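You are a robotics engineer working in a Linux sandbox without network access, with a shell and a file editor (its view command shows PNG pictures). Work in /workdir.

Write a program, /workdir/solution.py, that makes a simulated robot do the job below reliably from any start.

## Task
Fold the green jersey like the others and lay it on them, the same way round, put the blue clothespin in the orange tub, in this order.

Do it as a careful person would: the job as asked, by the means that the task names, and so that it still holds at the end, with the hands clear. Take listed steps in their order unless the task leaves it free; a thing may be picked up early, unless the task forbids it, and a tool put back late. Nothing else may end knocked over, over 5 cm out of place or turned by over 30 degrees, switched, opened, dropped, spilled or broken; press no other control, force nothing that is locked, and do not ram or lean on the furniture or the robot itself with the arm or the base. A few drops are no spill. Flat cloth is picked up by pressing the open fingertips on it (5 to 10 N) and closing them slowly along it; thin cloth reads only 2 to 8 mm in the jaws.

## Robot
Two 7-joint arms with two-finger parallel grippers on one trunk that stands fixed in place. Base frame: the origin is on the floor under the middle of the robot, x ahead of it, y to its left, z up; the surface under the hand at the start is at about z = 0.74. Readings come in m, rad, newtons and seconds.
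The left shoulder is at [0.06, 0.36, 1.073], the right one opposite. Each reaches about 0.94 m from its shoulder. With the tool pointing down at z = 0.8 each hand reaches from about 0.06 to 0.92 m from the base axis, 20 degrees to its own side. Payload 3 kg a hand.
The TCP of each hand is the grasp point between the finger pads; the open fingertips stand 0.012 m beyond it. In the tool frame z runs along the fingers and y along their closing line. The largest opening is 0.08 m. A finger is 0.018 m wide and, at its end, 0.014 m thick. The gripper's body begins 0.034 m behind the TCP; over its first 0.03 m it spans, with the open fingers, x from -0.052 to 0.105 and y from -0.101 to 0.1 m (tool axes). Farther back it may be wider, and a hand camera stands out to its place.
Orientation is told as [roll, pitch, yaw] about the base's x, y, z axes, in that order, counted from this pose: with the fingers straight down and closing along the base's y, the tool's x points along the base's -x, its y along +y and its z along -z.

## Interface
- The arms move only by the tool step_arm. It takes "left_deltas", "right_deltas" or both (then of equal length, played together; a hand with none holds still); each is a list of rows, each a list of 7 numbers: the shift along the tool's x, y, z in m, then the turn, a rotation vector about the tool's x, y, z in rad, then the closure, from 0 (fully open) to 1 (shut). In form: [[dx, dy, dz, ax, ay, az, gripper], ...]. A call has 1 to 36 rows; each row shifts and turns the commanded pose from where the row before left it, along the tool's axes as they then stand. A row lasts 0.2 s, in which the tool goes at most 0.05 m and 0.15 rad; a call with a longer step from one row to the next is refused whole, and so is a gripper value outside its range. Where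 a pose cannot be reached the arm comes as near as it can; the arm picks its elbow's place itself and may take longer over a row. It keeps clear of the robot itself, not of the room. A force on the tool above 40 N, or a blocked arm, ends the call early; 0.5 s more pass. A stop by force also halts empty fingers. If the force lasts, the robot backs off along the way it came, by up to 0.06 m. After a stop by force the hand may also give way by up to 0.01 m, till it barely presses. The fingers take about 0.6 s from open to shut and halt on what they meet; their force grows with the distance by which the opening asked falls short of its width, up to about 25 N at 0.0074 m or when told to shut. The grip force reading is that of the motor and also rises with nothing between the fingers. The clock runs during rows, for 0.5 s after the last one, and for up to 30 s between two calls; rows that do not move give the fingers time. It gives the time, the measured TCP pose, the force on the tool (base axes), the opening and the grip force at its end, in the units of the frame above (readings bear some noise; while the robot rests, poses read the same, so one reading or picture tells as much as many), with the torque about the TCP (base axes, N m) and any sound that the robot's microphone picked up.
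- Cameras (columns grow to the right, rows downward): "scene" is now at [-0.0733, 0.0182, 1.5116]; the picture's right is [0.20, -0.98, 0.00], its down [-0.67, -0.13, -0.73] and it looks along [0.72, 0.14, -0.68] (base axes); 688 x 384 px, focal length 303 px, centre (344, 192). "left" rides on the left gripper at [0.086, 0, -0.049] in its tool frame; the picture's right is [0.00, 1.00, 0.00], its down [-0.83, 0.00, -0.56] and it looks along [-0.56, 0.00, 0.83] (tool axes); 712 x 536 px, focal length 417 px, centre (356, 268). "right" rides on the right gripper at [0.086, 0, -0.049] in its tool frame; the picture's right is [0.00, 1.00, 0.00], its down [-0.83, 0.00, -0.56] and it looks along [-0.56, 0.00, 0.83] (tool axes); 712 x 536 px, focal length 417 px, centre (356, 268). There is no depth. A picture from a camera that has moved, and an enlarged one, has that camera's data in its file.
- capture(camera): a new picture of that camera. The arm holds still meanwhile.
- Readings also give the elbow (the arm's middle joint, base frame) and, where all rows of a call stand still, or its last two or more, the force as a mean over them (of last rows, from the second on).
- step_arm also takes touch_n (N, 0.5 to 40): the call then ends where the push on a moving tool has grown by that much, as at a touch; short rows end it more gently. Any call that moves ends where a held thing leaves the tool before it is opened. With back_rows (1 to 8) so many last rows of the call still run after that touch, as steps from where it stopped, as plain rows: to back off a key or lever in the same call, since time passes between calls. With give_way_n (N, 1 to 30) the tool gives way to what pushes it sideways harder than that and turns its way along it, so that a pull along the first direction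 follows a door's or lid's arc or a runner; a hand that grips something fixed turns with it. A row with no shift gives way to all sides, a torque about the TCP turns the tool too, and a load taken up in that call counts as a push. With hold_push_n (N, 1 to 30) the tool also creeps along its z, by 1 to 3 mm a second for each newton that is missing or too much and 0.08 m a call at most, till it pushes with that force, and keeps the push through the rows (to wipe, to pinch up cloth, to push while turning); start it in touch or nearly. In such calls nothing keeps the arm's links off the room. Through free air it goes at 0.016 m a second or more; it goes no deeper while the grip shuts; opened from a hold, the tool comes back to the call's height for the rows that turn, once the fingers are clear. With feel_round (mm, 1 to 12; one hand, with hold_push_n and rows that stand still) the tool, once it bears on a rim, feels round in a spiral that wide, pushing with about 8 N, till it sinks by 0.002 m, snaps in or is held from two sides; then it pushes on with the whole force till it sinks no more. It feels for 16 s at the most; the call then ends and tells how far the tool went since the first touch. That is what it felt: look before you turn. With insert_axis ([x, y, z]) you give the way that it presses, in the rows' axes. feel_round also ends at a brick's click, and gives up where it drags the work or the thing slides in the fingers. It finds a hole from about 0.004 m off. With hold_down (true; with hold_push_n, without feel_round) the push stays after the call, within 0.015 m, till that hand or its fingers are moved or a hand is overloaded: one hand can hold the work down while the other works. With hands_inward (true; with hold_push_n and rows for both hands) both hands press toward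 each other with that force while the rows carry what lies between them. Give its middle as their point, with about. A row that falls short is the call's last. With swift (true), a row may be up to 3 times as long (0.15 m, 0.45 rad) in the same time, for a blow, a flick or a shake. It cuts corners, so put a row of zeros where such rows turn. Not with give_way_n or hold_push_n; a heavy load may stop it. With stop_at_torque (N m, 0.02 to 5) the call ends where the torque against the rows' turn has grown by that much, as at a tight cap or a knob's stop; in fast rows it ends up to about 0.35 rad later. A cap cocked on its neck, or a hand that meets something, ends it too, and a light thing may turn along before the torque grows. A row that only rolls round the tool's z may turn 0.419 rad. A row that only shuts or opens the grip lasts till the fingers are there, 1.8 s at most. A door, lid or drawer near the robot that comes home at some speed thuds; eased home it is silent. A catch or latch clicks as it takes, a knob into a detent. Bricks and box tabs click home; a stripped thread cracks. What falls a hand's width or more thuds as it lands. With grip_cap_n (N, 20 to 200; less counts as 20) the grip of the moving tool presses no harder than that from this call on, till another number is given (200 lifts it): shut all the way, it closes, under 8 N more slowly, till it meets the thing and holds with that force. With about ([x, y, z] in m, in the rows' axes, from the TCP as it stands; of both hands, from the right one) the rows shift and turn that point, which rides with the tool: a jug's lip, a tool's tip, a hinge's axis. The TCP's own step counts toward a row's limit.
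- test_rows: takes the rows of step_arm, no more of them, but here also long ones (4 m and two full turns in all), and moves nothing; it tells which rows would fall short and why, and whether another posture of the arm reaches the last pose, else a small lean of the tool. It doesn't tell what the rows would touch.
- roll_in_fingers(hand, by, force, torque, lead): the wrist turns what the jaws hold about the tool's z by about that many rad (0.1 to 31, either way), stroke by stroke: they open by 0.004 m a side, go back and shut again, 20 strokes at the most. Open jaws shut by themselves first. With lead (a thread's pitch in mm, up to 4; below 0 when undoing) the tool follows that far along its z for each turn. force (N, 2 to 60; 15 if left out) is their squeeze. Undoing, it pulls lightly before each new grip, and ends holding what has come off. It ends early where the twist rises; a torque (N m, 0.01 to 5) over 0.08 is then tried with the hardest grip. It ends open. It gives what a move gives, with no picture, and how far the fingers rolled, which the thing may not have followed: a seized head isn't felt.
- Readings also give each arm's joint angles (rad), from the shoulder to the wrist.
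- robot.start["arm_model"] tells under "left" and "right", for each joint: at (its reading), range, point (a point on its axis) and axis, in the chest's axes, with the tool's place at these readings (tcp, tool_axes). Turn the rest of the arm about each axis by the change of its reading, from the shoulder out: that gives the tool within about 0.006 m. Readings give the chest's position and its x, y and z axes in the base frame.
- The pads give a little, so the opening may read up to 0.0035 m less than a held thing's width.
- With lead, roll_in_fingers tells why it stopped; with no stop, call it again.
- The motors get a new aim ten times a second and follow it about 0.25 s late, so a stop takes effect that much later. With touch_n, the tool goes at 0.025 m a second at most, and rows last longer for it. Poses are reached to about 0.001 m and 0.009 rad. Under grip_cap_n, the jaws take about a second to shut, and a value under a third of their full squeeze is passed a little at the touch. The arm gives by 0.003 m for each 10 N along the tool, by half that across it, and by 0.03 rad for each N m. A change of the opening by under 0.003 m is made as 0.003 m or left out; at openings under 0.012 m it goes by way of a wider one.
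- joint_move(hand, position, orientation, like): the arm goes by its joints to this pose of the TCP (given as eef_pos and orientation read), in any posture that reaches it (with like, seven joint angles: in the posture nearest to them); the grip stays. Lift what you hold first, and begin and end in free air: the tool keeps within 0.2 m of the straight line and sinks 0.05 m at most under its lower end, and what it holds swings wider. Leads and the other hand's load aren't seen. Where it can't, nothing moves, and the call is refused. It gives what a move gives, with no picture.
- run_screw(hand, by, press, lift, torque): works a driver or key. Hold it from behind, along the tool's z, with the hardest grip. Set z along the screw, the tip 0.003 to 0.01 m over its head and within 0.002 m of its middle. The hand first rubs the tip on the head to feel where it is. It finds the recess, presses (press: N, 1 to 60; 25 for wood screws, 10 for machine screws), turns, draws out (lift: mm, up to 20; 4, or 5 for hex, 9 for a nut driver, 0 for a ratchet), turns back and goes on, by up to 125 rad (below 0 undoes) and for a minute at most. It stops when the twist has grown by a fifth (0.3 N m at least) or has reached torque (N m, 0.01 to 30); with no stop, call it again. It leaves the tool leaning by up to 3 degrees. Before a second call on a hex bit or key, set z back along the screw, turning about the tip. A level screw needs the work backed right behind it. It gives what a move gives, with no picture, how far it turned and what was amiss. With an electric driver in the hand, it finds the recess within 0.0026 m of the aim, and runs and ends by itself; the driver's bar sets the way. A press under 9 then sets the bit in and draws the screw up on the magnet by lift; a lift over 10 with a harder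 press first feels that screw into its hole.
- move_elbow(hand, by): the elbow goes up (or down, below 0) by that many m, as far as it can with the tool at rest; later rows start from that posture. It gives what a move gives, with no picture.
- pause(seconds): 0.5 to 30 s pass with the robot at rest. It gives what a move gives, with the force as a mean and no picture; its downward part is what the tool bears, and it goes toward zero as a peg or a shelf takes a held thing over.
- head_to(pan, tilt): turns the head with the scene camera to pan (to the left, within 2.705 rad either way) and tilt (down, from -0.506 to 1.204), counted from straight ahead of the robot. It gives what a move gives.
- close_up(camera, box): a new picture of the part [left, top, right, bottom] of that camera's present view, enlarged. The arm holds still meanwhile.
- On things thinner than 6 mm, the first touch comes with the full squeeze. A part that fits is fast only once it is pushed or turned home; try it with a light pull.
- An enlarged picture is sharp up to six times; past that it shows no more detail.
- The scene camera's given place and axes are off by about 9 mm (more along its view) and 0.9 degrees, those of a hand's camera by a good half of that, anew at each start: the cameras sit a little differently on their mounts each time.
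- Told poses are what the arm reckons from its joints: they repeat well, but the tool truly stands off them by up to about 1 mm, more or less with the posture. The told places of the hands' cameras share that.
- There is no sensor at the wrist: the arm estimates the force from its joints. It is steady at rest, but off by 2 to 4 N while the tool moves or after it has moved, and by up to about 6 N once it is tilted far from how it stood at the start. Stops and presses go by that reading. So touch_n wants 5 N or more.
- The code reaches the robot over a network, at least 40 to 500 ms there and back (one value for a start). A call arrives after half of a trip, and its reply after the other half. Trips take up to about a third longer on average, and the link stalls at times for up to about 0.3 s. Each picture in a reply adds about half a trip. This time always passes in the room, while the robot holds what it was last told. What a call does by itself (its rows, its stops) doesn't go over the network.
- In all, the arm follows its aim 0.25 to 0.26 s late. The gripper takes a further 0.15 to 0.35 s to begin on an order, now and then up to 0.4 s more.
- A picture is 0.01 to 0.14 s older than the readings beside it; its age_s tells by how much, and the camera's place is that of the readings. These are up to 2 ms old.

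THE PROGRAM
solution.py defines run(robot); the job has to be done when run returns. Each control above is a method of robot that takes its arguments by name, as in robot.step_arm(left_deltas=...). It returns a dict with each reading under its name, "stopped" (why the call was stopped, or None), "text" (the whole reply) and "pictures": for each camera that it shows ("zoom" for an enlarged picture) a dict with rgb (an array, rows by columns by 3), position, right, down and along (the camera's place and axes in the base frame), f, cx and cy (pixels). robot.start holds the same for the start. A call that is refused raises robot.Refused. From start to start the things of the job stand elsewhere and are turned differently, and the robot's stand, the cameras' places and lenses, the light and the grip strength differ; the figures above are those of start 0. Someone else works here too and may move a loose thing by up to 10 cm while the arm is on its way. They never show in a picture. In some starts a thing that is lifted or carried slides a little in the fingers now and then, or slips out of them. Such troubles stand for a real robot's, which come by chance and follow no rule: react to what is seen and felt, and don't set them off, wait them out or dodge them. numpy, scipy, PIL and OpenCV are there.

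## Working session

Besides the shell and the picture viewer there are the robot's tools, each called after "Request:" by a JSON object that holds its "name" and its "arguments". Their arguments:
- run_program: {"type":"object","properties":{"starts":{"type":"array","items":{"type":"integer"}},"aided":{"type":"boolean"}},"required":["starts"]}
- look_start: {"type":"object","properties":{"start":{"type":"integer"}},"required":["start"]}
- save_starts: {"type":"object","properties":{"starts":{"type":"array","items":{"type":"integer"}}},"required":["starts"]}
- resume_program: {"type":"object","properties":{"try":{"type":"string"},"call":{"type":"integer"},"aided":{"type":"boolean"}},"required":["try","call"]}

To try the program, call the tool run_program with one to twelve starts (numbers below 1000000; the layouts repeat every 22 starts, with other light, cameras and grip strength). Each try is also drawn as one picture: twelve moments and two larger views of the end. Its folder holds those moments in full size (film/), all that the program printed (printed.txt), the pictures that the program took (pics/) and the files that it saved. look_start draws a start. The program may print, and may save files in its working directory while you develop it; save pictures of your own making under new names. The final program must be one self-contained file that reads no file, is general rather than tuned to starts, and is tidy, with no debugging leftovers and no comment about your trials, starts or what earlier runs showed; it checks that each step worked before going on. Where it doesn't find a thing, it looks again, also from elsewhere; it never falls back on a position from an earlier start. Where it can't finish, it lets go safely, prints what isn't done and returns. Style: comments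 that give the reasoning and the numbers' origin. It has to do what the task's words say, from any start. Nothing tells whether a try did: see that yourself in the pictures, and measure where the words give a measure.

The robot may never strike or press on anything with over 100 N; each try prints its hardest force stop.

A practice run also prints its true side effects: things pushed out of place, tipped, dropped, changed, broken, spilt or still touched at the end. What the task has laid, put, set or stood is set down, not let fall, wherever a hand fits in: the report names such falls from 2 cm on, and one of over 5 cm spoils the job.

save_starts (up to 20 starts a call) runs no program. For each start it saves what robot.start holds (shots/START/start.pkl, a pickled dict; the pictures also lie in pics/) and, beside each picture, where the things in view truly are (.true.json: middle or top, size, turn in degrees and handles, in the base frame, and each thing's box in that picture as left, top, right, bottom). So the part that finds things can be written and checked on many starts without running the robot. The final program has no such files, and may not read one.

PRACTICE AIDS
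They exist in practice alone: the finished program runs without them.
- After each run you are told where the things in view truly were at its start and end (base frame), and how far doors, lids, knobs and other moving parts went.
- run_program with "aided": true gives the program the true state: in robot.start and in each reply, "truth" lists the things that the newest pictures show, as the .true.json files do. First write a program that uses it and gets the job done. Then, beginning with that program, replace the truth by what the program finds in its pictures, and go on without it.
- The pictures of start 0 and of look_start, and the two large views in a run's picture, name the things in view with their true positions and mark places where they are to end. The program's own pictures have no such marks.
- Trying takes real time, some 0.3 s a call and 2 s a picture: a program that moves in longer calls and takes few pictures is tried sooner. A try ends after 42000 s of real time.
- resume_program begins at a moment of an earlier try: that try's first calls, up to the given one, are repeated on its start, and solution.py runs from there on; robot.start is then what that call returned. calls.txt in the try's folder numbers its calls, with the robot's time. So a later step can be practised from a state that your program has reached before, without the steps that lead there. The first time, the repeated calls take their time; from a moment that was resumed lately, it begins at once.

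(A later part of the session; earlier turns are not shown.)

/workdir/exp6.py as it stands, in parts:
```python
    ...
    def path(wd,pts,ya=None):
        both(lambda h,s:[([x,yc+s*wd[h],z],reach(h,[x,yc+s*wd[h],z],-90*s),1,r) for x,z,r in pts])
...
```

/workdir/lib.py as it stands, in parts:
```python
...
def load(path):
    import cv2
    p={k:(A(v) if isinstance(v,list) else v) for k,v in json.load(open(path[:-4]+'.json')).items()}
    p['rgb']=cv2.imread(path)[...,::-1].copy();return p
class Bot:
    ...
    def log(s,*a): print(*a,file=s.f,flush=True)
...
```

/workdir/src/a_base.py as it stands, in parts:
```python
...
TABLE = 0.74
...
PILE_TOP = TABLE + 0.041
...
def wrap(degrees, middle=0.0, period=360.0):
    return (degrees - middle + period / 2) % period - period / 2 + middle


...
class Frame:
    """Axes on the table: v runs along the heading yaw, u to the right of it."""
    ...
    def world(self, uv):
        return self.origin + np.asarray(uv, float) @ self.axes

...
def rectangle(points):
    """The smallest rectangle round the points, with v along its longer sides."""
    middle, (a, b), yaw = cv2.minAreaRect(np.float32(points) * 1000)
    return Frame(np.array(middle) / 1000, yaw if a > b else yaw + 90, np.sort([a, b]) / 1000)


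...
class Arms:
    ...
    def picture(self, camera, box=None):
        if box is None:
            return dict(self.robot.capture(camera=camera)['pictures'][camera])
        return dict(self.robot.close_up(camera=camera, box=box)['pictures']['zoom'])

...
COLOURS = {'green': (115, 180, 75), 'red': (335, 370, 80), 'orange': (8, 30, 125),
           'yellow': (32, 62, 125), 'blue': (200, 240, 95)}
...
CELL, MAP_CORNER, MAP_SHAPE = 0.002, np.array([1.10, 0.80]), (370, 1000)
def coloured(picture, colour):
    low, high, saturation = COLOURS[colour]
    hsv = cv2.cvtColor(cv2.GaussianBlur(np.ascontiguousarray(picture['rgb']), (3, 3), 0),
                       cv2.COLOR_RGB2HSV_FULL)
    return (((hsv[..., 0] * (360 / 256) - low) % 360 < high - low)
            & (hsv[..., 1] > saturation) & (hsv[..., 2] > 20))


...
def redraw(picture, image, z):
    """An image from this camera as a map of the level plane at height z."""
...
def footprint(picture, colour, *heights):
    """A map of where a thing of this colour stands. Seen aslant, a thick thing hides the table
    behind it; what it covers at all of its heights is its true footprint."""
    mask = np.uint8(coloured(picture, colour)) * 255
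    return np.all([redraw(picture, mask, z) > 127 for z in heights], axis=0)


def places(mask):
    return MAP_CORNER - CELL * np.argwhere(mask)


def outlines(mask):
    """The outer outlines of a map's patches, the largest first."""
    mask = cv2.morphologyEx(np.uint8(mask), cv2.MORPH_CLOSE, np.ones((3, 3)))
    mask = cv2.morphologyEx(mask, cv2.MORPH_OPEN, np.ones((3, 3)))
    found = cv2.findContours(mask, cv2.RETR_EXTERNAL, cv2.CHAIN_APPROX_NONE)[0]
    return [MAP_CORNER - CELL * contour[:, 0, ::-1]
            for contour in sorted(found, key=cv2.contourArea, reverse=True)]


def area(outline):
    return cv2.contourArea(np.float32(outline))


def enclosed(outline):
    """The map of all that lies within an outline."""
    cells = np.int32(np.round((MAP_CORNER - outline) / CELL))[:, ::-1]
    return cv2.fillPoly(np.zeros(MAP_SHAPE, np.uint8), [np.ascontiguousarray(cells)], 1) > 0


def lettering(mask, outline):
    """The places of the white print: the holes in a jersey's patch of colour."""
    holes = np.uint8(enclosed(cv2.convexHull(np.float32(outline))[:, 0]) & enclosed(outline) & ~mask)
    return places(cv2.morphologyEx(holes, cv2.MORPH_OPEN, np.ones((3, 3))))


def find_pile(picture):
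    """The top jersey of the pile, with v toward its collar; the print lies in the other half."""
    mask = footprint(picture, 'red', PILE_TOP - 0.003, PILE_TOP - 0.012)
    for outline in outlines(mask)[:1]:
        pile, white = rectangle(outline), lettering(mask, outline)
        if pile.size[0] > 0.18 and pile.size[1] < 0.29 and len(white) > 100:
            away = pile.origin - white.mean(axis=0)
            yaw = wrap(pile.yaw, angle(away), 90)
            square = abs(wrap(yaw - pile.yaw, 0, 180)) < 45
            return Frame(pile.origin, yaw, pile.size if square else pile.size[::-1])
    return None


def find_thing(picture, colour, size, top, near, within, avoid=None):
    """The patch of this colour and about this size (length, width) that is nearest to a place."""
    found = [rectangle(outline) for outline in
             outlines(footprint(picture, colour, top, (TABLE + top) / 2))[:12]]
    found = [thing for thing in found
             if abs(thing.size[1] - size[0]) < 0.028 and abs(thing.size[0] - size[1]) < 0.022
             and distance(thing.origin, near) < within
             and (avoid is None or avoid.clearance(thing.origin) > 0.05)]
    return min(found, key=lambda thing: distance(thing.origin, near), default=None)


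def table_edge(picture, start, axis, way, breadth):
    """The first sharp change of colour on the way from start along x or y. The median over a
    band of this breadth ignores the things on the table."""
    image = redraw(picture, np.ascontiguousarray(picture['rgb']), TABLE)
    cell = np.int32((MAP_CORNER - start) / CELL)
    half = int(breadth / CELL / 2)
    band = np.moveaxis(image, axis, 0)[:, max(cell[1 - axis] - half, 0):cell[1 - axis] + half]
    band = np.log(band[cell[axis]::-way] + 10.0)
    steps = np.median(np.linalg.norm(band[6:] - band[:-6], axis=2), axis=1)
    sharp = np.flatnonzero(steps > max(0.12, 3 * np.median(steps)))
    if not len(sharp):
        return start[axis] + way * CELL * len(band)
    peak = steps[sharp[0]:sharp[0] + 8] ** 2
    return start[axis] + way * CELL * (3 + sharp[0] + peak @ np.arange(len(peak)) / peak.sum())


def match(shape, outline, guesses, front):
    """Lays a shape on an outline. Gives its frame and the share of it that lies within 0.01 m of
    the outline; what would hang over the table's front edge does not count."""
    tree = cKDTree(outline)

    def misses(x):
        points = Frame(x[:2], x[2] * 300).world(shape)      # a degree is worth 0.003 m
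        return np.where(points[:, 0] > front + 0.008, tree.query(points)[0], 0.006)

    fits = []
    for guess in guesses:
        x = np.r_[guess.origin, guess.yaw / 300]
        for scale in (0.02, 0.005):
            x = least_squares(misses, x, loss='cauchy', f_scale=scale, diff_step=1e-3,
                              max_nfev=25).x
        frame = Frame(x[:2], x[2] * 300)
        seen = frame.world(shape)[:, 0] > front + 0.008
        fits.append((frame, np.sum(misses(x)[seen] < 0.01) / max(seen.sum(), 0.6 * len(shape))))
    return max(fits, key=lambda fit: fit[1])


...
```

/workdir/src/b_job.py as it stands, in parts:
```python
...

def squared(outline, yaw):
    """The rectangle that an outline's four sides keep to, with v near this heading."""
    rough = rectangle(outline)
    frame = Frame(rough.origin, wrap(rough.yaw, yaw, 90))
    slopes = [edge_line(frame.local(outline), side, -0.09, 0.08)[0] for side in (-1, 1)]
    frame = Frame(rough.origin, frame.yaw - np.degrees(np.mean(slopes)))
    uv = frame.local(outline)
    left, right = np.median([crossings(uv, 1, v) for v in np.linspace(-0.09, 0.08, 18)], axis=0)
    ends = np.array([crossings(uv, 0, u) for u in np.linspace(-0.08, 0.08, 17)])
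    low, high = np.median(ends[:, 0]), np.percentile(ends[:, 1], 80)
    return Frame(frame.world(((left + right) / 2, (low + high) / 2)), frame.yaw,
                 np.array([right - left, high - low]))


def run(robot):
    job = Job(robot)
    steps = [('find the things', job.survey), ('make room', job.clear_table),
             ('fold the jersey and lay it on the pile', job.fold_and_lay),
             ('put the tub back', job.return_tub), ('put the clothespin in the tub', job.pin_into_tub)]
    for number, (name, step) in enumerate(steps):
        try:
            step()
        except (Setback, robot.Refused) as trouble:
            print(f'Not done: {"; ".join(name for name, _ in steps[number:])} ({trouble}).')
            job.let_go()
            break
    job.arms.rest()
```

```bash
cd /workdir; for s in 0 1 14 20 13 2; do echo == $s; cut -c1-220 runs/008_start$s/log.txt | head -60; ls runs/008_start$s/pics; done
```

```text
== 0
#1 views/rest   real 6 t 3.3 | l n8 [0.5498, 0.4, 1.1701] F[-0.5, 0.5, -0.4] gap 0.0799 | r n8 [0.5506, -0.399, 1.1698] F[-2.5, -2.8, -1.8] gap 0.0799
#2 views/overview head_to  real 3 t 4.7
#3 overview/scene close_up scene real 3 t None
#4 survey/overview head_to  real 5 t 6.7
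#5 overview/scene close_up scene real 2 t None
   find_pile None
#6 views/rest   real 6 t 9.2 | l n2 [0.5499, 0.4, 1.17] F[-0.5, 0.3, -0.5] gap 0.0799 | r n2 [0.5497, -0.401, 1.1698] F[-1.7, -2.5, -1.7] gap 0.0799
#7 views/overview head_to  real 4 t 10.5
#8 overview/scene close_up scene real 3 t None
   find_pile None
#9 views/overview head_to  real 5 t 12.7
#10 overview/scene close_up scene real 2 t None
   find_pile None
#11 views/overview head_to  real 5 t 15.1
#12 overview/scene close_up scene real 3 t None
   find_pile None
#13 views/look   real 9 t 18.6 | l n11 [0.6996, 0.6776, 1.0506] F[-0.1, -1.3, -0.3] gap 0.0799
#14 views/look capture left real 2 t None
   find_pile None
#15 views/look   real 9 t 21.9 | l n9 [0.7007, 0.2773, 1.0477] F[-0.5, 1.6, -1.0] gap 0.0799
#16 views/look capture left real 2 t None
   find_pile None
#17 views/rest   real 7 t 25.6 | l n12 [0.5502, 0.4007, 1.1695] F[0.8, 0.1, -1.1] gap 0.0799
#18 views/look   real 7 t 28.7 | r n11 [0.6995, -0.6779, 1.05] F[-1.0, -1.9, -0.9] gap 0.0799
#19 views/look capture right real 2 t None
   find_pile None
#20 views/look   real 8 t 31.9 | r n9 [0.7021, -0.2771, 1.0487] F[-1.9, -1.8, -0.9] gap 0.0799
#21 views/look capture right real 3 t None
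   find_pile F(0.785,-0.267 -68.4 0.229x0.204)
#22 locate_pile/look   real 5 t 34.0 | r n3 [0.7843, -0.3439, 1.0493] F[0.2, -1.8, -2.8] gap 0.0799
#23 locate_pile/look capture right real 2 t None
   find_pile F(0.786,-0.266 -68.4 0.228x0.205)
   table_edge 0.656
   table_edge -0.165
   table_edge 0.69
   find_thing F(0.603,0.345 99.5 0.111x0.124)
   find_thing F(0.837,0.361 132.9 0.019x0.071)
#24 survey/rest   real 12 t 37.9 | r n12 [0.5503, -0.4003, 1.1692] F[1.1, -1.9, -0.4] gap 0.0799
   parking ('left', array([0.74551602, 0.55967908]))
#25 inspect/look   real 8 t 40.9 | l n10 [0.5953, 0.3935, 0.9408] F[0.7, -0.9, 0.1] gap 0.0799
#26 inspect/look capture left real 2 t None
   find_thing F(0.596,0.337 99.5 0.099x0.121)
   parking ('left', array([0.74551602, 0.55967908]))
#27 inspect/look   real 5 t 42.4 | l n1 [0.588, 0.3868, 0.9396] F[-0.4, -0.4, -1.4] gap 0.0799
#28 inspect/look capture left real 3 t None
   find_thing F(0.596,0.337 99.5 0.100x0.121)
#29 carry/take   real 5 t 44.4 | l n3 [0.5493, 0.3279, 0.8181] F[1.0, -1.3, -1.6] gap 0.0427
#30 carry/take   real 7 t 46.9 | l n4 [0.5507, 0.3287, 0.779] F[0.1, -0.6, -0.2] gap 0.036
#31 carry/take   real 7 t 49.1 | l n1 [0.5514, 0.3287, 0.78] F[-0.3, -0.7, 2.0] gap 0.0032
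#32 clear_table/carry   real 20 t 53.1 | l n15 [0.7005, 0.5539, 0.7785] F[-2.8, -0.6, 8.7] gap 0.0034
#33 carry/release   real 11 t 55.9 | l n3 [0.6998, 0.5526, 0.8327] F[0.8, -0.7, -1.2] gap 0.036
#34 inspect/look   real 13 t 61.1 | l n22 [0.7542, 0.5101, 0.9409] F[0.7, 0.0, -0.9] gap 0.0799
#35 inspect/look capture left real 3 t None
   find_thing F(0.752,0.562 99.5 0.099x0.117)
SETBACK there is no room to put the blue clothespin aside
#36 let_go/release   real 7 t 63.8 | l n3 [0.7545, 0.5096, 1.0011] F[0.0, -0.3, -1.7] gap 0.0449 | r n3 [0.5504, -0.4007, 1.2289] F[0.8, -1.0, -1.0] gap 0.0449
#37 _run_code/rest   real 12 t 67.2 | l n13 [0.55, 0.4007, 1.1699] F[1.1, -1.0, -1.1] gap 0.0799 | r n13 [0.5497, -0.3995, 1.1704] F[-0.7, -1.0, -2.2] gap 0.0799
end {'green soccer jersey': ([0.737, 0.064, 0.766], None), 'blue clothespin': ([0.827, 0.355, 0.748], -49.0), 'orange tub': ([0.748, 0.561, 0.76], -81.0), 'yellow clothespin': ([0.771, 0.565, 0.752], -84.0), 'folded red 
000_left.json
000_left.png
000_right.json
000_right.png
000_scene.json
000_scene.png
003_zoom.json
003_zoom.png
006_zoom.json
006_zoom.png
010_zoom.json
010_zoom.png
012_zoom.json
012_zoom.png
014_zoom.json
014_zoom.png
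017_left.json
017_left.png
019_left.json
019_left.png
023_right.json
023_right.png
026_right.json
026_right.png
028_right.json
028_right.png
032_left.json
032_left.png
034_left.json
034_left.png
044_left.json
044_left.png
== 1
#1 views/rest   real 7 t 3.4 | l n9 [0.5497, 0.3999, 1.1703] F[0.5, 0.1, 0.9] gap 0.08 | r n9 [0.5502, -0.3985, 1.1702] F[1.1, -1.0, 0.4] gap 0.08
#2 views/overview head_to  real 4 t 4.7
#3 overview/scene close_up scene real 3 t None
#4 survey/overview head_to  real 5 t 6.9
#5 overview/scene close_up scene real 2 t None
   find_pile None
#6 views/rest   real 6 t 9.4 | l n2 [0.5498, 0.3999, 1.1703] F[0.5, 0.3, 0.9] gap 0.08 | r n2 [0.5505, -0.4011, 1.1701] F[0.7, -1.7, -0.1] gap 0.08
#7 views/overview head_to  real 4 t 10.7
#8 overview/scene close_up scene real 3 t None
   find_pile None
#9 views/overview head_to  real 4 t 12.7
#10 overview/scene close_up scene real 2 t None
   find_pile None
#11 views/overview head_to  real 4 t 15.0
#12 overview/scene close_up scene real 2 t None
   find_pile None
#13 views/look   real 9 t 18.5 | l n11 [0.7002, 0.6769, 1.0502] F[0.7, -2.6, 0.6] gap 0.08
#14 views/look capture left real 3 t None
   find_pile None
#15 views/look   real 6 t 21.6 | l n9 [0.7013, 0.2772, 1.0482] F[-0.4, -0.4, 2.7] gap 0.08
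#16 views/look capture left real 2 t None
   find_pile F(0.691,-0.244 87.2 0.222x0.208)
#17 locate_pile/look   real 7 t 25.1 | r n11 [0.6912, -0.3214, 1.0505] F[0.8, -1.0, 1.8] gap 0.08
#18 locate_pile/look capture right real 2 t None
   find_pile F(0.698,-0.249 -92.9 0.230x0.206)
   table_edge 0.644
   table_edge -0.151
   table_edge 0.345
   find_thing F(0.668,0.380 100.9 0.111x0.123)
   find_thing F(0.812,0.373 119.1 0.022x0.072)
#19 survey/rest   real 8 t 28.9 | r n12 [0.5498, -0.3986, 1.1697] F[0.6, -1.0, -1.5] gap 0.08
SETBACK there is no room to put the orange tub aside
#20 let_go/release   real 5 t 30.8 | l n3 [0.7013, 0.2781, 1.1083] F[-0.9, 0.0, 0.4] gap 0.045 | r n3 [0.5489, -0.3992, 1.2297] F[0.3, -0.8, 0.0] gap 0.045
#21 _run_code/rest   real 11 t 34.0 | l n12 [0.5504, 0.4, 1.1706] F[0.4, -3.1, 1.4] gap 0.08 | r n12 [0.551, -0.4, 1.1707] F[1.1, -1.3, 1.5] gap 0.08
end {'green soccer jersey': ([0.737, 0.064, 0.766], None), 'blue clothespin': ([0.79, 0.365, 0.748], -59.0), 'orange tub': ([0.652, 0.37, 0.76], -77.0), 'yellow clothespin': ([0.674, 0.375, 0.752], -81.0), 'folded red so
000_left.json
000_left.png
000_right.json
000_right.png
000_scene.json
000_scene.png
003_zoom.json
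003_zoom.png
006_zoom.json
006_zoom.png
010_zoom.json
010_zoom.png
012_zoom.json
012_zoom.png
014_zoom.json
014_zoom.png
017_left.json
017_left.png
019_left.json
019_left.png
022_right.json
022_right.png
== 14
#1 views/rest   real 6 t 2.4 | l n8 [0.5503, 0.4001, 1.1699] F[-0.9, 1.0, -1.7] gap 0.08 | r n8 [0.5499, -0.4006, 1.1698] F[0.5, 2.1, -1.7] gap 0.08
#2 views/overview head_to  real 3 t 3.7
#3 overview/scene close_up scene real 2 t None
#4 survey/overview head_to  real 3 t 5.5
#5 overview/scene close_up scene real 2 t None
   find_pile None
#6 views/rest   real 4 t 7.0 | l n2 [0.5503, 0.4, 1.1698] F[-1.3, 1.2, -1.4] gap 0.08 | r n2 [0.55, -0.3993, 1.17] F[0.4, 1.8, -1.6] gap 0.08
#7 views/overview head_to  real 3 t 8.3
#8 overview/scene close_up scene real 2 t None
   find_pile None
#9 views/overview head_to  real 3 t 10.2
#10 overview/scene close_up scene real 1 t None
   find_pile None
#11 views/overview head_to  real 4 t 12.3
#12 overview/scene close_up scene real 3 t None
   find_pile None
#13 views/look   real 7 t 15.7 | l n11 [0.6998, 0.6779, 1.0509] F[0.4, 1.2, -3.1] gap 0.08
#14 views/look capture left real 2 t None
   find_pile None
#15 views/look   real 6 t 18.7 | l n9 [0.7008, 0.2777, 1.0485] F[0.7, 1.5, -3.3] gap 0.08
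#16 views/look capture left real 2 t None
   find_pile None
#17 views/rest   real 8 t 22.3 | l n12 [0.55, 0.4008, 1.1687] F[1.7, 0.6, -3.3] gap 0.08
#18 views/look   real 7 t 25.2 | r n11 [0.6995, -0.6784, 1.0508] F[-0.3, 2.3, 0.0] gap 0.08
#19 views/look capture right real 3 t None
   find_pile F(0.786,-0.604 -98.1 0.233x0.209)
#20 locate_pile/look   real 4 t 26.9 | r n2 [0.7855, -0.6806, 1.049] F[-0.4, 1.2, -0.8] gap 0.08
#21 locate_pile/look capture right real 2 t None
   find_pile F(0.786,-0.604 -99.0 0.233x0.209)
   table_edge 0.683
   table_edge -0.478
   table_edge 0.154
   find_thing F(0.675,0.105 56.3 0.103x0.123)
   find_thing F(0.809,0.195 66.8 0.020x0.066)
#22 survey/rest   real 10 t 31.3 | r n12 [0.5498, -0.4012, 1.1698] F[-0.6, 1.4, -0.2] gap 0.08
SETBACK there is no room to put the orange tub aside
#23 let_go/release   real 5 t 33.3 | l n3 [0.55, 0.4006, 1.2299] F[0.5, -0.4, -2.6] gap 0.0451 | r n3 [0.5495, -0.4012, 1.2295] F[-0.6, 1.1, -0.4] gap 0.0451
#24 _run_code/rest   real 4 t 35.1 | l n3 [0.5499, 0.3994, 1.1692] F[1.1, 1.4, -1.1] gap 0.08 | r n3 [0.5499, -0.4002, 1.1703] F[1.2, 1.3, 1.1] gap 0.08
end {'green soccer jersey': ([0.787, -0.186, 0.766], None), 'blue clothespin': ([0.828, 0.182, 0.748], -117.0), 'orange tub': ([0.688, 0.09, 0.76], -125.0), 'yellow clothespin': ([0.706, 0.077, 0.752], -129.0), 'folded r
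000_left.json
000_left.png
000_right.json
000_right.png
000_scene.json
000_scene.png
003_zoom.json
003_zoom.png
006_zoom.json
006_zoom.png
009_zoom.json
009_zoom.png
011_zoom.json
011_zoom.png
014_zoom.json
014_zoom.png
016_left.json
016_left.png
019_left.json
019_left.png
023_right.json
023_right.png
025_right.json
025_right.png
== 20
#1 views/rest   real 7 t 3.1 | l n8 [0.5502, 0.3989, 1.1697] F[0.9, 1.2, 0.1] gap 0.08 | r n8 [0.5493, -0.4002, 1.1701] F[0.6, 0.9, -0.1] gap 0.08
#2 views/overview head_to  real 4 t 4.4
#3 overview/scene close_up scene real 2 t None
#4 survey/overview head_to  real 5 t 6.2
#5 overview/scene close_up scene real 2 t None
   find_pile None
#6 views/rest   real 7 t 8.5 | l n2 [0.5494, 0.4012, 1.1697] F[0.7, 1.2, 0.8] gap 0.08 | r n2 [0.5507, -0.3995, 1.17] F[0.2, 0.9, -0.6] gap 0.08
#7 views/overview head_to  real 4 t 9.7
#8 overview/scene close_up scene real 2 t None
   find_pile None
#9 views/overview head_to  real 4 t 11.6
#10 overview/scene close_up scene real 2 t None
   find_pile None
#11 views/overview head_to  real 4 t 13.7
#12 overview/scene close_up scene real 2 t None
   find_pile None
#13 views/look   real 8 t 17.2 | l n11 [0.6992, 0.6772, 1.0499] F[1.4, 1.1, 0.3] gap 0.08
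#14 views/look capture left real 2 t None
   find_pile None
#15 views/look   real 8 t 20.1 | l n9 [0.7007, 0.2777, 1.0502] F[2.4, 2.1, -0.8] gap 0.08
#16 views/look capture left real 2 t None
   find_pile None
#17 views/rest   real 9 t 23.6 | l n12 [0.5506, 0.4003, 1.1702] F[0.5, 1.4, 0.1] gap 0.08
#18 views/look   real 11 t 27.3 | r n11 [0.6997, -0.6782, 1.0508] F[1.1, -0.2, 0.1] gap 0.08
#19 views/look capture right real 2 t None
   find_pile F(0.793,-0.684 80.5 0.237x0.181)
#20 locate_pile/look   real 5 t 29.2 | r n3 [0.7926, -0.761, 1.0491] F[-0.5, 0.0, -0.3] gap 0.08
#21 locate_pile/look capture right real 3 t None
   find_pile F(0.792,-0.696 -105.1 0.229x0.206)
   table_edge 0.36
   table_edge -0.6
   table_edge 0.116
   find_thing F(0.681,0.035 109.1 0.110x0.125)
   find_thing F(0.812,0.141 137.5 0.021x0.070)
#22 survey/rest   real 11 t 33.1 | r n13 [0.5491, -0.4001, 1.1688] F[1.4, -0.9, -0.8] gap 0.08
SETBACK there is no room to put the orange tub aside
#23 let_go/release   real 7 t 35.6 | l n3 [0.5509, 0.4006, 1.2303] F[1.4, 1.3, 0.2] gap 0.045 | r n3 [0.5502, -0.4012, 1.2291] F[0.4, 1.2, 0.1] gap 0.045
#24 _run_code/rest   real 5 t 37.4 | l n3 [0.5503, 0.3996, 1.1699] F[1.3, 2.0, 1.1] gap 0.08 | r n3 [0.5497, -0.4003, 1.1703] F[0.7, -0.7, 0.4] gap 0.08
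end {'green soccer jersey': ([0.787, -0.286, 0.766], None), 'blue clothespin': ([0.799, 0.132, 0.748], -46.0), 'orange tub': ([0.674, 0.028, 0.76], -70.0), 'yellow clothespin': ([0.696, 0.035, 0.752], -74.0), 'folded red
000_left.json
000_left.png
000_right.json
000_right.png
000_scene.json
000_scene.png
003_zoom.json
003_zoom.png
006_zoom.json
006_zoom.png
009_zoom.json
009_zoom.png
012_zoom.json
012_zoom.png
014_zoom.json
014_zoom.png
017_left.json
017_left.png
019_left.json
019_left.png
023_right.json
023_right.png
026_right.json
026_right.png
== 13
#1 views/rest   real 7 t 3.4 | l n9 [0.5496, 0.4002, 1.1701] F[0.1, -1.5, 0.8] gap 0.08 | r n9 [0.5502, -0.3999, 1.1694] F[0.8, -1.1, 0.1] gap 0.08
#2 views/overview head_to  real 3 t 4.8
#3 overview/scene close_up scene real 3 t None
#4 survey/overview head_to  real 4 t 7.1
#5 overview/scene close_up scene real 2 t None
   find_pile None
#6 views/rest   real 6 t 9.7 | l n2 [0.5506, 0.3999, 1.1701] F[0.0, -0.4, 0.6] gap 0.08 | r n2 [0.5501, -0.4004, 1.1703] F[0.1, 0.2, -0.3] gap 0.08
#7 views/overview head_to  real 4 t 11.0
#8 overview/scene close_up scene real 3 t None
   find_pile None
#9 views/overview head_to  real 4 t 13.3
#10 overview/scene close_up scene real 2 t None
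   find_pile None
#11 views/overview head_to  real 6 t 15.7
#12 overview/scene close_up scene real 3 t None
   find_pile None
#13 views/look   real 11 t 19.4 | l n11 [0.6998, 0.6773, 1.0511] F[0.5, -0.8, 1.3] gap 0.08
#14 views/look capture left real 2 t None
   find_pile None
#15 views/look   real 9 t 22.7 | l n9 [0.7014, 0.2774, 1.0487] F[0.8, 0.4, 0.9] gap 0.08
#16 views/look capture left real 3 t None
   find_pile None
#17 views/rest   real 9 t 26.7 | l n12 [0.5494, 0.4005, 1.1689] F[0.5, -1.0, -0.1] gap 0.08
#18 views/look   real 9 t 30.5 | r n11 [0.7006, -0.6773, 1.0517] F[-0.7, -0.3, 0.3] gap 0.08
#19 views/look capture right real 3 t None
   find_pile None
#20 views/look   real 6 t 33.8 | r n9 [0.6991, -0.2776, 1.0496] F[-0.5, -0.4, 0.2] gap 0.08
#21 views/look capture right real 2 t None
   find_pile None
#22 views/rest   real 11 t 37.7 | r n12 [0.5489, -0.4007, 1.1686] F[-0.4, -0.5, 0.6] gap 0.08
SETBACK the pile was not found
#23 let_go/release   real 7 t 39.6 | l n3 [0.5503, 0.4011, 1.2293] F[0.6, 0.1, -0.2] gap 0.045 | r n3 [0.5498, -0.4007, 1.2291] F[-1.3, -0.3, 0.0] gap 0.045
#24 _run_code/rest   real 4 t 41.6 | l n3 [0.5493, 0.3994, 1.1693] F[0.7, -0.7, -0.2] gap 0.08 | r n3 [0.5495, -0.4004, 1.1697] F[-1.4, -1.0, -0.4] gap 0.08
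end {'green soccer jersey': ([0.737, -0.436, 0.766], None), 'blue clothespin': ([0.722, -0.023, 0.748], -95.0), 'orange tub': ([0.66, -0.169, 0.76], -82.0), 'yellow clothespin': ([0.683, -0.165, 0.752], -86.0), 'folded r
000_left.json
000_left.png
000_right.json
000_right.png
000_scene.json
000_scene.png
003_zoom.json
003_zoom.png
006_zoom.json
006_zoom.png
010_zoom.json
010_zoom.png
012_zoom.json
012_zoom.png
014_zoom.json
014_zoom.png
017_left.json
017_left.png
020_left.json
020_left.png
024_right.json
024_right.png
026_right.json
026_right.png
== 2
#1 views/rest   real 6 t 2.4 | l n8 [0.5494, 0.3996, 1.1695] F[-0.1, 2.1, 0.4] gap 0.08 | r n8 [0.5498, -0.4005, 1.17] F[0.8, 0.3, -0.1] gap 0.08
#2 views/overview head_to  real 3 t 3.5
#3 overview/scene close_up scene real 2 t None
#4 survey/overview head_to  real 4 t 4.8
#5 overview/scene close_up scene real 1 t None
   find_pile None
#6 views/rest   real 3 t 5.9 | l n2 [0.5504, 0.3992, 1.1698] F[-1.2, 1.7, 0.0] gap 0.08 | r n2 [0.55, -0.3992, 1.1699] F[0.5, -0.2, -0.1] gap 0.08
#7 views/overview head_to  real 3 t 7.0
#8 overview/scene close_up scene real 1 t None
   find_pile None
#9 views/overview head_to  real 4 t 8.4
#10 overview/scene close_up scene real 1 t None
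   find_pile None
#11 views/overview head_to  real 3 t 10.1
#12 overview/scene close_up scene real 1 t None
   find_pile None
#13 views/look   real 8 t 13.1 | l n11 [0.7005, 0.678, 1.0512] F[0.2, 1.9, 1.0] gap 0.08
#14 views/look capture left real 2 t None
   find_pile None
#15 views/look   real 7 t 16.4 | l n9 [0.7005, 0.279, 1.0496] F[0.9, 0.9, 1.1] gap 0.08
#16 views/look capture left real 1 t None
   find_pile None
#17 views/rest   real 8 t 19.5 | l n12 [0.5488, 0.3995, 1.1688] F[0.1, 0.7, 1.6] gap 0.08
#18 views/look   real 11 t 23.1 | r n11 [0.7002, -0.6776, 1.051] F[-0.3, -0.5, 0.1] gap 0.08
#19 views/look capture right real 1 t None
   find_pile None
#20 views/look   real 9 t 26.4 | r n9 [0.7012, -0.2783, 1.0501] F[-0.5, 0.6, -0.9] gap 0.08
#21 views/look capture right real 3 t None
   find_pile None
#22 views/rest   real 8 t 29.5 | r n12 [0.5498, -0.3997, 1.1696] F[0.7, 0.9, -0.3] gap 0.08
SETBACK the pile was not found
#23 let_go/release   real 7 t 32.0 | l n3 [0.5492, 0.3984, 1.2294] F[-0.4, 0.1, 1.0] gap 0.045 | r n3 [0.549, -0.3997, 1.2294] F[-0.5, -0.7, -0.2] gap 0.045
#24 _run_code/rest   real 6 t 33.7 | l n3 [0.5504, 0.3999, 1.1696] F[-0.2, 1.0, 1.7] gap 0.08 | r n3 [0.5504, -0.3999, 1.1698] F[0.1, -0.2, 0.4] gap 0.08
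end {'green soccer jersey': ([0.737, -0.136, 0.766], None), 'blue clothespin': ([0.818, 0.231, 0.748], -79.0), 'orange tub': ([0.678, 0.254, 0.76], -80.0), 'yellow clothespin': ([0.7, 0.258, 0.752], -84.0), 'folded red s
000_left.json
000_left.png
000_right.json
000_right.png
000_scene.json
000_scene.png
003_zoom.json
003_zoom.png
005_zoom.json
005_zoom.png
009_zoom.json
009_zoom.png
011_zoom.json
011_zoom.png
013_zoom.json
013_zoom.png
016_left.json
016_left.png
018_left.json
018_left.png
022_right.json
022_right.png
025_right.json
025_right.png
```

```bash
cd /workdir; cat lib.py | head -60; cat tools/mont.py; python3 tools/mont.py view/m.png 2 1.0 runs/008_start0/pics/006_zoom.png runs/008_start0/pics/028_right.png runs/008_start2/pics/005_zoom.png runs/008_start2/pics/025_right.png
```

```text
import time, os, json, numpy as np
from scipy.spatial.transform import Rotation as Rot
R0=np.diag([-1.,1.,-1.])
A=np.array
def rmat(rpy): return Rot.from_euler('xyz',rpy).as_matrix()@R0
def ori(head=0,tilt=0,roll=0):
    "tool leaning by tilt (deg) toward the heading head, rolled about its own z"
    return Rot.from_euler('ZY',[head,-tilt],degrees=True).as_matrix()@R0@Rot.from_euler('z',roll,degrees=True).as_matrix()
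def rv2m(v):
    t=np.linalg.norm(v)
    if t<1e-12: return np.eye(3)
    k=v/t;K=A([[0,-k[2],k[1]],[k[2],0,-k[0]],[-k[1],k[0],0]])
    return np.eye(3)+np.sin(t)*K+(1-np.cos(t))*K@K
def m2rv(R): return Rot.from_matrix(R).as_rotvec()
class Kin:
    def __init__(s,m,chest=(0,0,1.073)):
        s.at=A(m['at']);s.rng=A(m['range']);s.pt=A(m['point'])+chest;s.ax=A(m['axis']);s.ax/=np.linalg.norm(s.ax,axis=1)[:,None]
        s.tcp=A(m['tcp'])+chest;u,_,v=np.linalg.svd(A(m['tool_axes']).T);s.R=u@v
    def fk(s,q):
        R=np.eye(3);t=np.zeros(3);P=[];X=[]
        for i in range(7):
            P.append(R@s.pt[i]+t);X.append(R@s.ax[i])
            r=rv2m(s.ax[i]*(q[i]-s.at[i]));t=t+R@(s.pt[i]-r@s.pt[i]);R=R@r
        return R@s.tcp+t,R@s.R,A(P),A(X)
    def ik(s,p,R,q,n=40):
        q=A(q,float);mid=s.rng.mean(1);half=(s.rng[:,1]-s.rng[:,0])/2
        for it in range(n):
            pp,RR,P,X=s.fk(q)
            e=np.r_[p-pp,0.3*m2rv(R@RR.T)]
            J=np.r_[np.cross(X,pp-P).T,0.3*X.T]
            Ji=J.T@np.linalg.inv(J@J.T+1e-4*np.eye(6))
            u=(q-mid)/half
            dq=Ji@e
            if it<n-8: dq+=(np.eye(7)-Ji@J)@(-0.3*u**5)
            dq*=min(1,0.25/max(1e-9,abs(dq).max()))
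            q=np.clip(q+dq,s.rng[:,0],s.rng[:,1])
        pp,RR,P,X=s.fk(q)
        return q,np.linalg.norm(p-pp),np.linalg.norm(m2rv(R@RR.T)),P
def project(pic,P):
    d=A(P)-pic['position'];z=d@pic['along']
    return np.stack([pic['cx']+pic['f']*(d@pic['right'])/z,pic['cy']+pic['f']*(d@pic['down'])/z],-1)
def ray(pic,uv):
    uv=A(uv,float);return A(pic['along'])+((uv[...,:1]-pic['cx'])*A(pic['right'])+(uv[...,1:]-pic['cy'])*A(pic['down']))/pic['f']
def on_plane(pic,uv,z):
    r=ray(pic,uv);return A(pic['position'])+r*((z-pic['position'][2])/r[...,2:])
def load(path):
    import cv2
    p={k:(A(v) if isinstance(v,list) else v) for k,v in json.load(open(path[:-4]+'.json')).items()}
    p['rgb']=cv2.imread(path)[...,::-1].copy();return p
class Bot:
    def __init__(s,robot):
        s.r=robot;s.f=open('log.txt','w');s.st=robot.start;s.truth=s.st.get('truth');s.t0=time.time();s.n=0
        s.g={h:(0. if s.st[h+'_finger_gap']>0.07 else 1. if s.st[h+'_finger_gap']<0.015 else 1-s.st[h+'_finger_gap']/0.08) for h in('left','right')}
    def pose(s,h): return A(s.st[h+'_eef_pos']),rmat(s.st[h+'_orientation'])
    def call(s,name,**k):
        t=time.time();r=getattr(s.r,name)(**k);s.n+=1
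        if 'left_eef_pos' in r: s.st=r
        if r.get('truth'): s.truth=r['truth']
        x=s.st;msg=f'#{s.n} {name} real {time.time()-t:.0f} t {x["t"]}'
        if name=='step_arm':
import sys,cv2,numpy as np
def mont(ims,cols,out,scale=1.0,labels=None):
    L=[]
    for i,im in enumerate(ims):
        if isinstance(im,str):
            lab=im[-28:]; im=cv2.imread(im)
        else: lab=''
        if labels: lab=labels[i]
        if im.ndim==2: im=cv2.cvtColor(im,cv2.COLOR_GRAY2BGR)
        im=cv2.resize(im,None,fx=scale,fy=scale,interpolation=cv2.INTER_AREA)
        cv2.putText(im,str(lab),(3,14),0,0.45,(0,0,0),3);cv2.putText(im,str(lab),(3,14),0,0.45,(0,255,255),1)
        L.append(im)
    h=max(i.shape[0] for i in L);w=max(i.shape[1] for i in L)
    rows=(len(L)+cols-1)//cols
    M=np.zeros((rows*h,cols*w,3),np.uint8)
    for i,im in enumerate(L):
        M[i//cols*h:i//cols*h+im.shape[0],i%cols*w:i%cols*w+im.shape[1]]=im
    cv2.imwrite(out,M)
if __name__=='__main__':
    mont(sys.argv[4:],int(sys.argv[2]),sys.argv[1],float(sys.argv[3]))
```

View /workdir/view/m.png

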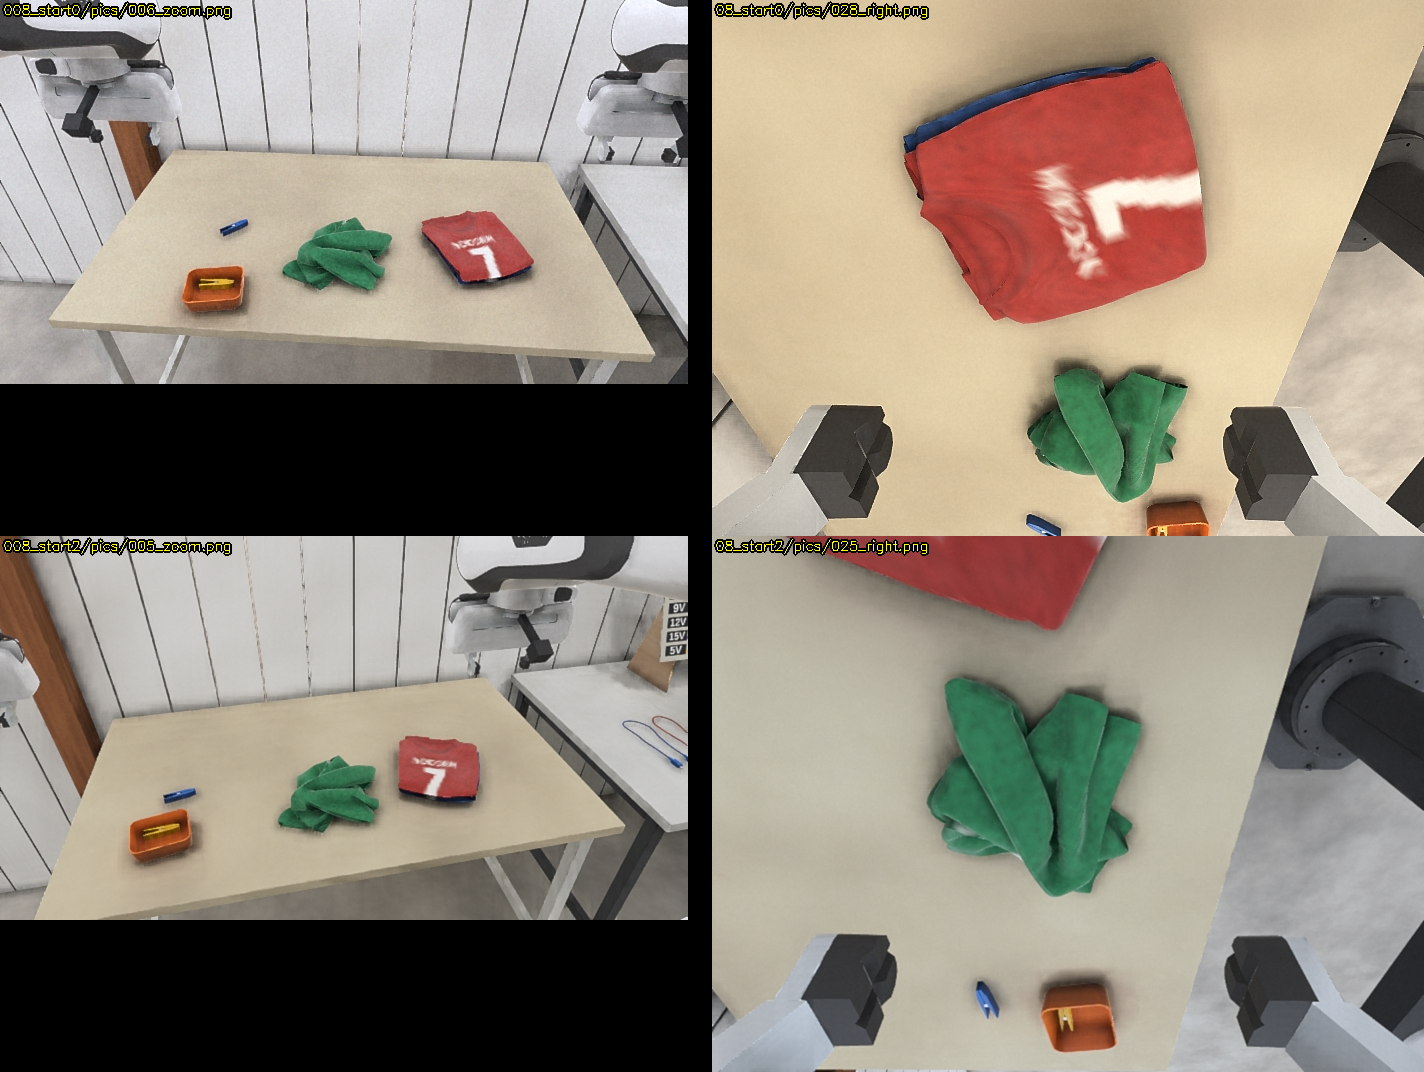

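```bash
cd /workdir; python3 - <<'E'
import re
s=open('src/a_base.py').read()
a=s.index('def lettering('); b=s.index('def find_thing(')
s=s[:a]+'''def lettering(mask, outline):
    """The places of the white print: the holes in a jersey's patch of colour."""
    holes = np.uint8(enclosed(outline) & ~mask)
    return places(cv2.morphologyEx(holes, cv2.MORPH_OPEN, np.ones((3, 3))))


def collar_way(mask, folded):
    """Of a folded jersey's four headings, the one toward its collar: the white number lies in
    the middle of the opposite half. None where no number shows."""
    patch = np.mgrid[-0.03:0.03:0.003, -0.095:-0.03:0.003].reshape(2, -1).T
    white = {}
    for yaw in folded.yaw + np.arange(0, 360, 90):
        rows, columns = cells(Frame(folded.origin, yaw).world(patch)).T
        white[wrap(yaw)] = 1 - mask[rows, columns].mean()
    second, most = sorted(white, key=white.get)[-2:]
    return most if white[most] > 0.1 and white[most] > 1.5 * white[second] else None


def find_pile(picture):
    """The top jersey of the pile, with v toward its collar."""
    mask = footprint(picture, 'red', PILE_TOP - 0.003, PILE_TOP - 0.012)
    for outline in outlines(cv2.morphologyEx(np.uint8(mask), cv2.MORPH_CLOSE, np.ones((15, 15))))[:1]:
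        pile = rectangle(outline)
        if pile.size[0] > 0.18 and pile.size[1] < 0.29 and area(outline) > 0.8 * pile.size.prod():
            yaw = collar_way(mask, pile)
            if yaw is not None:
                return squared(outline, yaw)
    return None


'''+s[b:]
a=s.index('def table_edge('); b=s.index('def match(')
s=s[:a]+'''def table_edge(picture, start, axis, way, breadth):
    """The first sharp change of colour on the way from start along x or y, taken as the median
    over a band of this breadth. The coloured things on the table are left out."""
    things = np.uint8(np.any([coloured(picture, colour) for colour in COLOURS], axis=0))
    bare = 255 - 255 * cv2.dilate(things, np.ones((9, 9)))
    image = np.ma.log(np.ma.array(
        redraw(picture, np.ascontiguousarray(picture['rgb']), TABLE) + 10.0,
        mask=np.dstack(3 * [redraw(picture, bare, TABLE) < 255])))
    cell, half = cells(start), int(breadth / CELL / 2)
    band = np.moveaxis(image, axis, 0)[cell[axis]::-way,
                                       max(cell[1 - axis] - half, 0):cell[1 - axis] + half]
    change = np.sqrt(((band[6:] - band[:-6]) ** 2).sum(axis=2))
    steps = np.ma.median(change, axis=1).filled(0) * (change.count(axis=1) > half / 2)
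    sharp = np.flatnonzero(steps > max(0.12, 3 * np.median(steps)))
    if not len(sharp):
        return None
    peak = steps[sharp[0]:sharp[0] + 8] ** 2
    return start[axis] + way * CELL * (3 + sharp[0] + peak @ np.arange(len(peak)) / peak.sum())


'''+s[b:]
s=s.replace('''def outlines(mask):''','''def cells(xy):
    return np.clip(np.int32(np.round((MAP_CORNER - xy) / CELL)), 0, np.subtract(MAP_SHAPE, 1))


def outlines(mask):''')
s=s.replace('''    cells = np.int32(np.round((MAP_CORNER - outline) / CELL))[:, ::-1]
    return cv2.fillPoly(np.zeros(MAP_SHAPE, np.uint8), [np.ascontiguousarray(cells)], 1) > 0''','''    corners = np.ascontiguousarray(cells(outline)[:, ::-1], np.int32)
    return cv2.fillPoly(np.zeros(MAP_SHAPE, np.uint8), [corners], 1) > 0''')
j=open('src/b_job.py').read()
a=j.index('def squared('); b=j.index('def run(')
s=s.rstrip('\n')+'\n\n\n'+j[a:b].rstrip('\n')+'\n'
j=j[:a]+j[b:]
open('src/a_base.py','w').write(s); open('src/b_job.py','w').write(j)
E
cat > /tmp/t2.py <<'E'
import sys,glob,re,json; sys.path.insert(0,'/workdir')
import lib
exec(open('/workdir/src/a_base.py').read())
Frame.__repr__ = lambda s: f'F({s.origin[0]:.3f},{s.origin[1]:.3f} {s.yaw:.1f}' + ('' if s.size is None else f' {s.size[0]:.3f}x{s.size[1]:.3f}') + ')'
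for d in sorted(glob.glob('/workdir/runs/008_*')):
    st=int(d.split('start')[-1]); 
    T={}
    for f in glob.glob(f'/workdir/shots/{st%22}/pics/*.true.json')+glob.glob(f'/workdir/shots/{st%22}/*.true.json'):
        t=json.load(open(f)); t=t if isinstance(t,list) else t.get('things',t)
        for x in t: T[x['name']]=x
    J=T['green soccer jersey']['centre']; P=[v for k,v in T.items() if 'folded red' in k]
    print('==',st,J,[(p['centre'],p['yaw']+90) for p in P])
    for f in sorted(glob.glob(d+'/pics/*.png'))[3:]:
        p=lib.load(f); r=find_pile(p)
        msg=''
        if 'zoom' in f:
            msg=[table_edge(p,(J[0],J[1]+0.2*w),1,w,0.36) for w in(-1,1)]
            msg=[None if m is None else round(m-J[1],3) for m in msg]
        if 'right' in f and r: msg=table_edge(p,(J[0]-0.08,r.origin[1]+0.15),0,-1,0.6)
        print('  ',f[-14:],r,msg)
E
python3 /tmp/t2.py 2>&1 | grep -v 'left.png None'
```

```text
== 0 [0.737, 0.064, 0.766] [([0.786, -0.261, 0.771], 21.0)]
   s/003_zoom.png F(0.793,-0.267 22.5 0.200x0.227) [np.float64(-0.644), None]
   s/006_zoom.png F(0.793,-0.266 22.5 0.200x0.229) [np.float64(-0.644), np.float64(0.626)]
   s/010_zoom.png F(0.793,-0.267 22.7 0.201x0.228) [np.float64(-0.644), None]
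   s/012_zoom.png None [None, np.float64(0.627)]
   s/014_zoom.png F(0.795,-0.265 22.7 0.202x0.226) [np.float64(-0.643), None]
   /023_right.png F(0.786,-0.267 22.3 0.202x0.216) 0.514401590383001
   /026_right.png F(0.784,-0.260 14.2 0.192x0.225) 0.5143296659376778
   /028_right.png F(0.788,-0.265 20.7 0.200x0.223) 0.5139137504933744
== 1 [0.737, 0.064, 0.766] [([0.697, -0.253, 0.771], -2.0)]
   s/003_zoom.png F(0.691,-0.236 -2.7 0.185x0.215) [None, np.float64(0.628)]
   s/006_zoom.png F(0.700,-0.246 -2.6 0.198x0.223) [np.float64(-0.625), np.float64(0.626)]
   s/010_zoom.png F(0.700,-0.246 -2.6 0.198x0.223) [np.float64(-0.625), np.float64(0.626)]
   s/012_zoom.png None [None, np.float64(0.627)]
   s/014_zoom.png F(0.711,-0.253 -2.1 0.200x0.223) [np.float64(-0.637), None]
   /022_right.png F(0.699,-0.249 -2.1 0.201x0.225) 0.5136825662037987
== 10 [0.737, -0.236, 0.766] []
   s/003_zoom.png None [np.float64(-0.652), np.float64(0.602)]
   s/006_zoom.png None [np.float64(-0.642), np.float64(0.606)]
   s/009_zoom.png None [np.float64(-0.642), np.float64(0.606)]
   s/011_zoom.png None [np.float64(-0.655), np.float64(0.601)]
   s/014_zoom.png None [np.float64(-0.63), None]
   /023_right.png F(0.794,-0.638 27.5 0.196x0.216) 0.5129750994377754
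   /025_right.png None 
== 11 [0.737, -0.036, 0.766] []
   s/003_zoom.png F(0.841,-0.361 -16.1 0.201x0.220) [np.float64(-0.637), np.float64(0.63)]
   s/006_zoom.png F(0.849,-0.363 -16.9 0.202x0.222) [np.float64(-0.64), np.float64(0.631)]
   s/009_zoom.png F(0.849,-0.363 -17.2 0.202x0.224) [np.float64(-0.64), np.float64(0.631)]
   s/011_zoom.png F(0.839,-0.360 -15.9 0.200x0.220) [None, np.float64(0.63)]
   s/014_zoom.png F(0.858,-0.367 -16.5 0.204x0.228) [np.float64(-0.647), None]
   /023_right.png F(0.841,-0.360 -17.0 0.200x0.220) 0.5116055165899828
   /025_right.png None 
== 13 [0.737, -0.436, 0.766] []
   s/003_zoom.png F(0.845,-0.745 -28.7 0.199x0.217) [np.float64(-0.643), None]
   s/006_zoom.png F(0.842,-0.746 -29.9 0.198x0.221) [np.float64(-0.613), np.float64(0.605)]
   s/010_zoom.png F(0.842,-0.746 -29.8 0.197x0.220) [np.float64(-0.613), np.float64(0.605)]
   s/012_zoom.png F(0.844,-0.743 -30.2 0.199x0.217) [np.float64(-0.642), None]
   s/014_zoom.png F(0.836,-0.749 -28.7 0.198x0.216) [np.float64(-0.509), None]
   /024_right.png None 
   /026_right.png None 
== 14 [0.787, -0.186, 0.766] []
   s/003_zoom.png F(0.789,-0.580 -5.4 0.199x0.220) [np.float64(-0.286), np.float64(0.623)]
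   s/006_zoom.png F(0.788,-0.579 -5.5 0.198x0.216) [np.float64(-0.284), np.float64(0.621)]
   s/009_zoom.png F(0.788,-0.579 -5.5 0.198x0.216) [np.float64(-0.282), np.float64(0.621)]
   s/011_zoom.png F(0.791,-0.578 -10.9 0.190x0.219) [None, np.float64(0.624)]
   s/014_zoom.png F(0.783,-0.577 -5.0 0.197x0.216) [np.float64(-0.614), None]
   /023_right.png F(0.788,-0.605 -8.1 0.203x0.226) 0.5595582628754394
   /025_right.png F(0.788,-0.605 -8.0 0.203x0.228) 0.5575120946558374
== 2 [0.737, -0.136, 0.766] [([0.774, -0.419, 0.771], -21.0)]
   s/003_zoom.png F(0.768,-0.427 -20.8 0.202x0.219) [np.float64(-0.653), np.float64(0.597)]
   s/005_zoom.png F(0.764,-0.424 -21.0 0.201x0.218) [np.float64(-0.65), np.float64(0.596)]
   s/009_zoom.png F(0.763,-0.425 -21.0 0.201x0.218) [np.float64(-0.65), np.float64(0.597)]
   s/011_zoom.png F(0.776,-0.430 -20.6 0.203x0.219) [None, np.float64(0.599)]
   s/013_zoom.png F(0.753,-0.419 -21.0 0.199x0.213) [np.float64(-0.641), None]
   /022_right.png F(0.780,-0.424 -22.0 0.199x0.222) 0.5177431505920582
   /025_right.png None 
== 20 [0.787, -0.286, 0.766] []
   s/003_zoom.png F(0.784,-0.695 -13.1 0.199x0.220) [np.float64(-0.635), np.float64(0.624)]
   s/006_zoom.png F(0.791,-0.695 -14.0 0.200x0.222) [np.float64(-0.637), np.float64(0.627)]
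   s/009_zoom.png F(0.791,-0.695 -13.8 0.200x0.222) [np.float64(-0.637), np.float64(0.627)]
   s/012_zoom.png F(0.780,-0.696 -12.8 0.198x0.222) [np.float64(-0.635), np.float64(0.623)]
   s/014_zoom.png F(0.804,-0.699 -14.2 0.201x0.224) [np.float64(-0.643), None]
   /023_right.png None 
   /026_right.png F(0.794,-0.697 -14.0 0.201x0.225) 0.6721905348727127
== 5 [0.737, -0.136, 0.766] [([0.715, -0.478, 0.771], 30.0)]
   s/003_zoom.png None [np.float64(-0.649), np.float64(0.631)]
   s/006_zoom.png F(0.730,-0.491 29.3 0.201x0.231) [np.float64(-0.652), np.float64(0.631)]
   s/009_zoom.png F(0.730,-0.491 29.3 0.202x0.231) [np.float64(-0.652), np.float64(0.631)]
   s/011_zoom.png F(0.722,-0.489 29.9 0.198x0.229) [None, np.float64(0.63)]
   s/014_zoom.png None [np.float64(-0.657), None]
   /023_right.png F(0.714,-0.485 30.8 0.188x0.209) 0.5204509209111569
   /025_right.png None 
== 8 [0.737, -0.236, 0.766] []
   s/003_zoom.png None [np.float64(-0.672), np.float64(0.587)]
   s/006_zoom.png None [np.float64(-0.675), np.float64(0.583)]
   s/009_zoom.png None [np.float64(-0.675), np.float64(0.583)]
   s/012_zoom.png None [np.float64(-0.669), np.float64(0.593)]
   s/014_zoom.png None [np.float64(-0.678), None]
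   /023_right.png F(0.747,-0.638 18.9 0.195x0.215) 0.517444556196726
   /026_right.png None 
```

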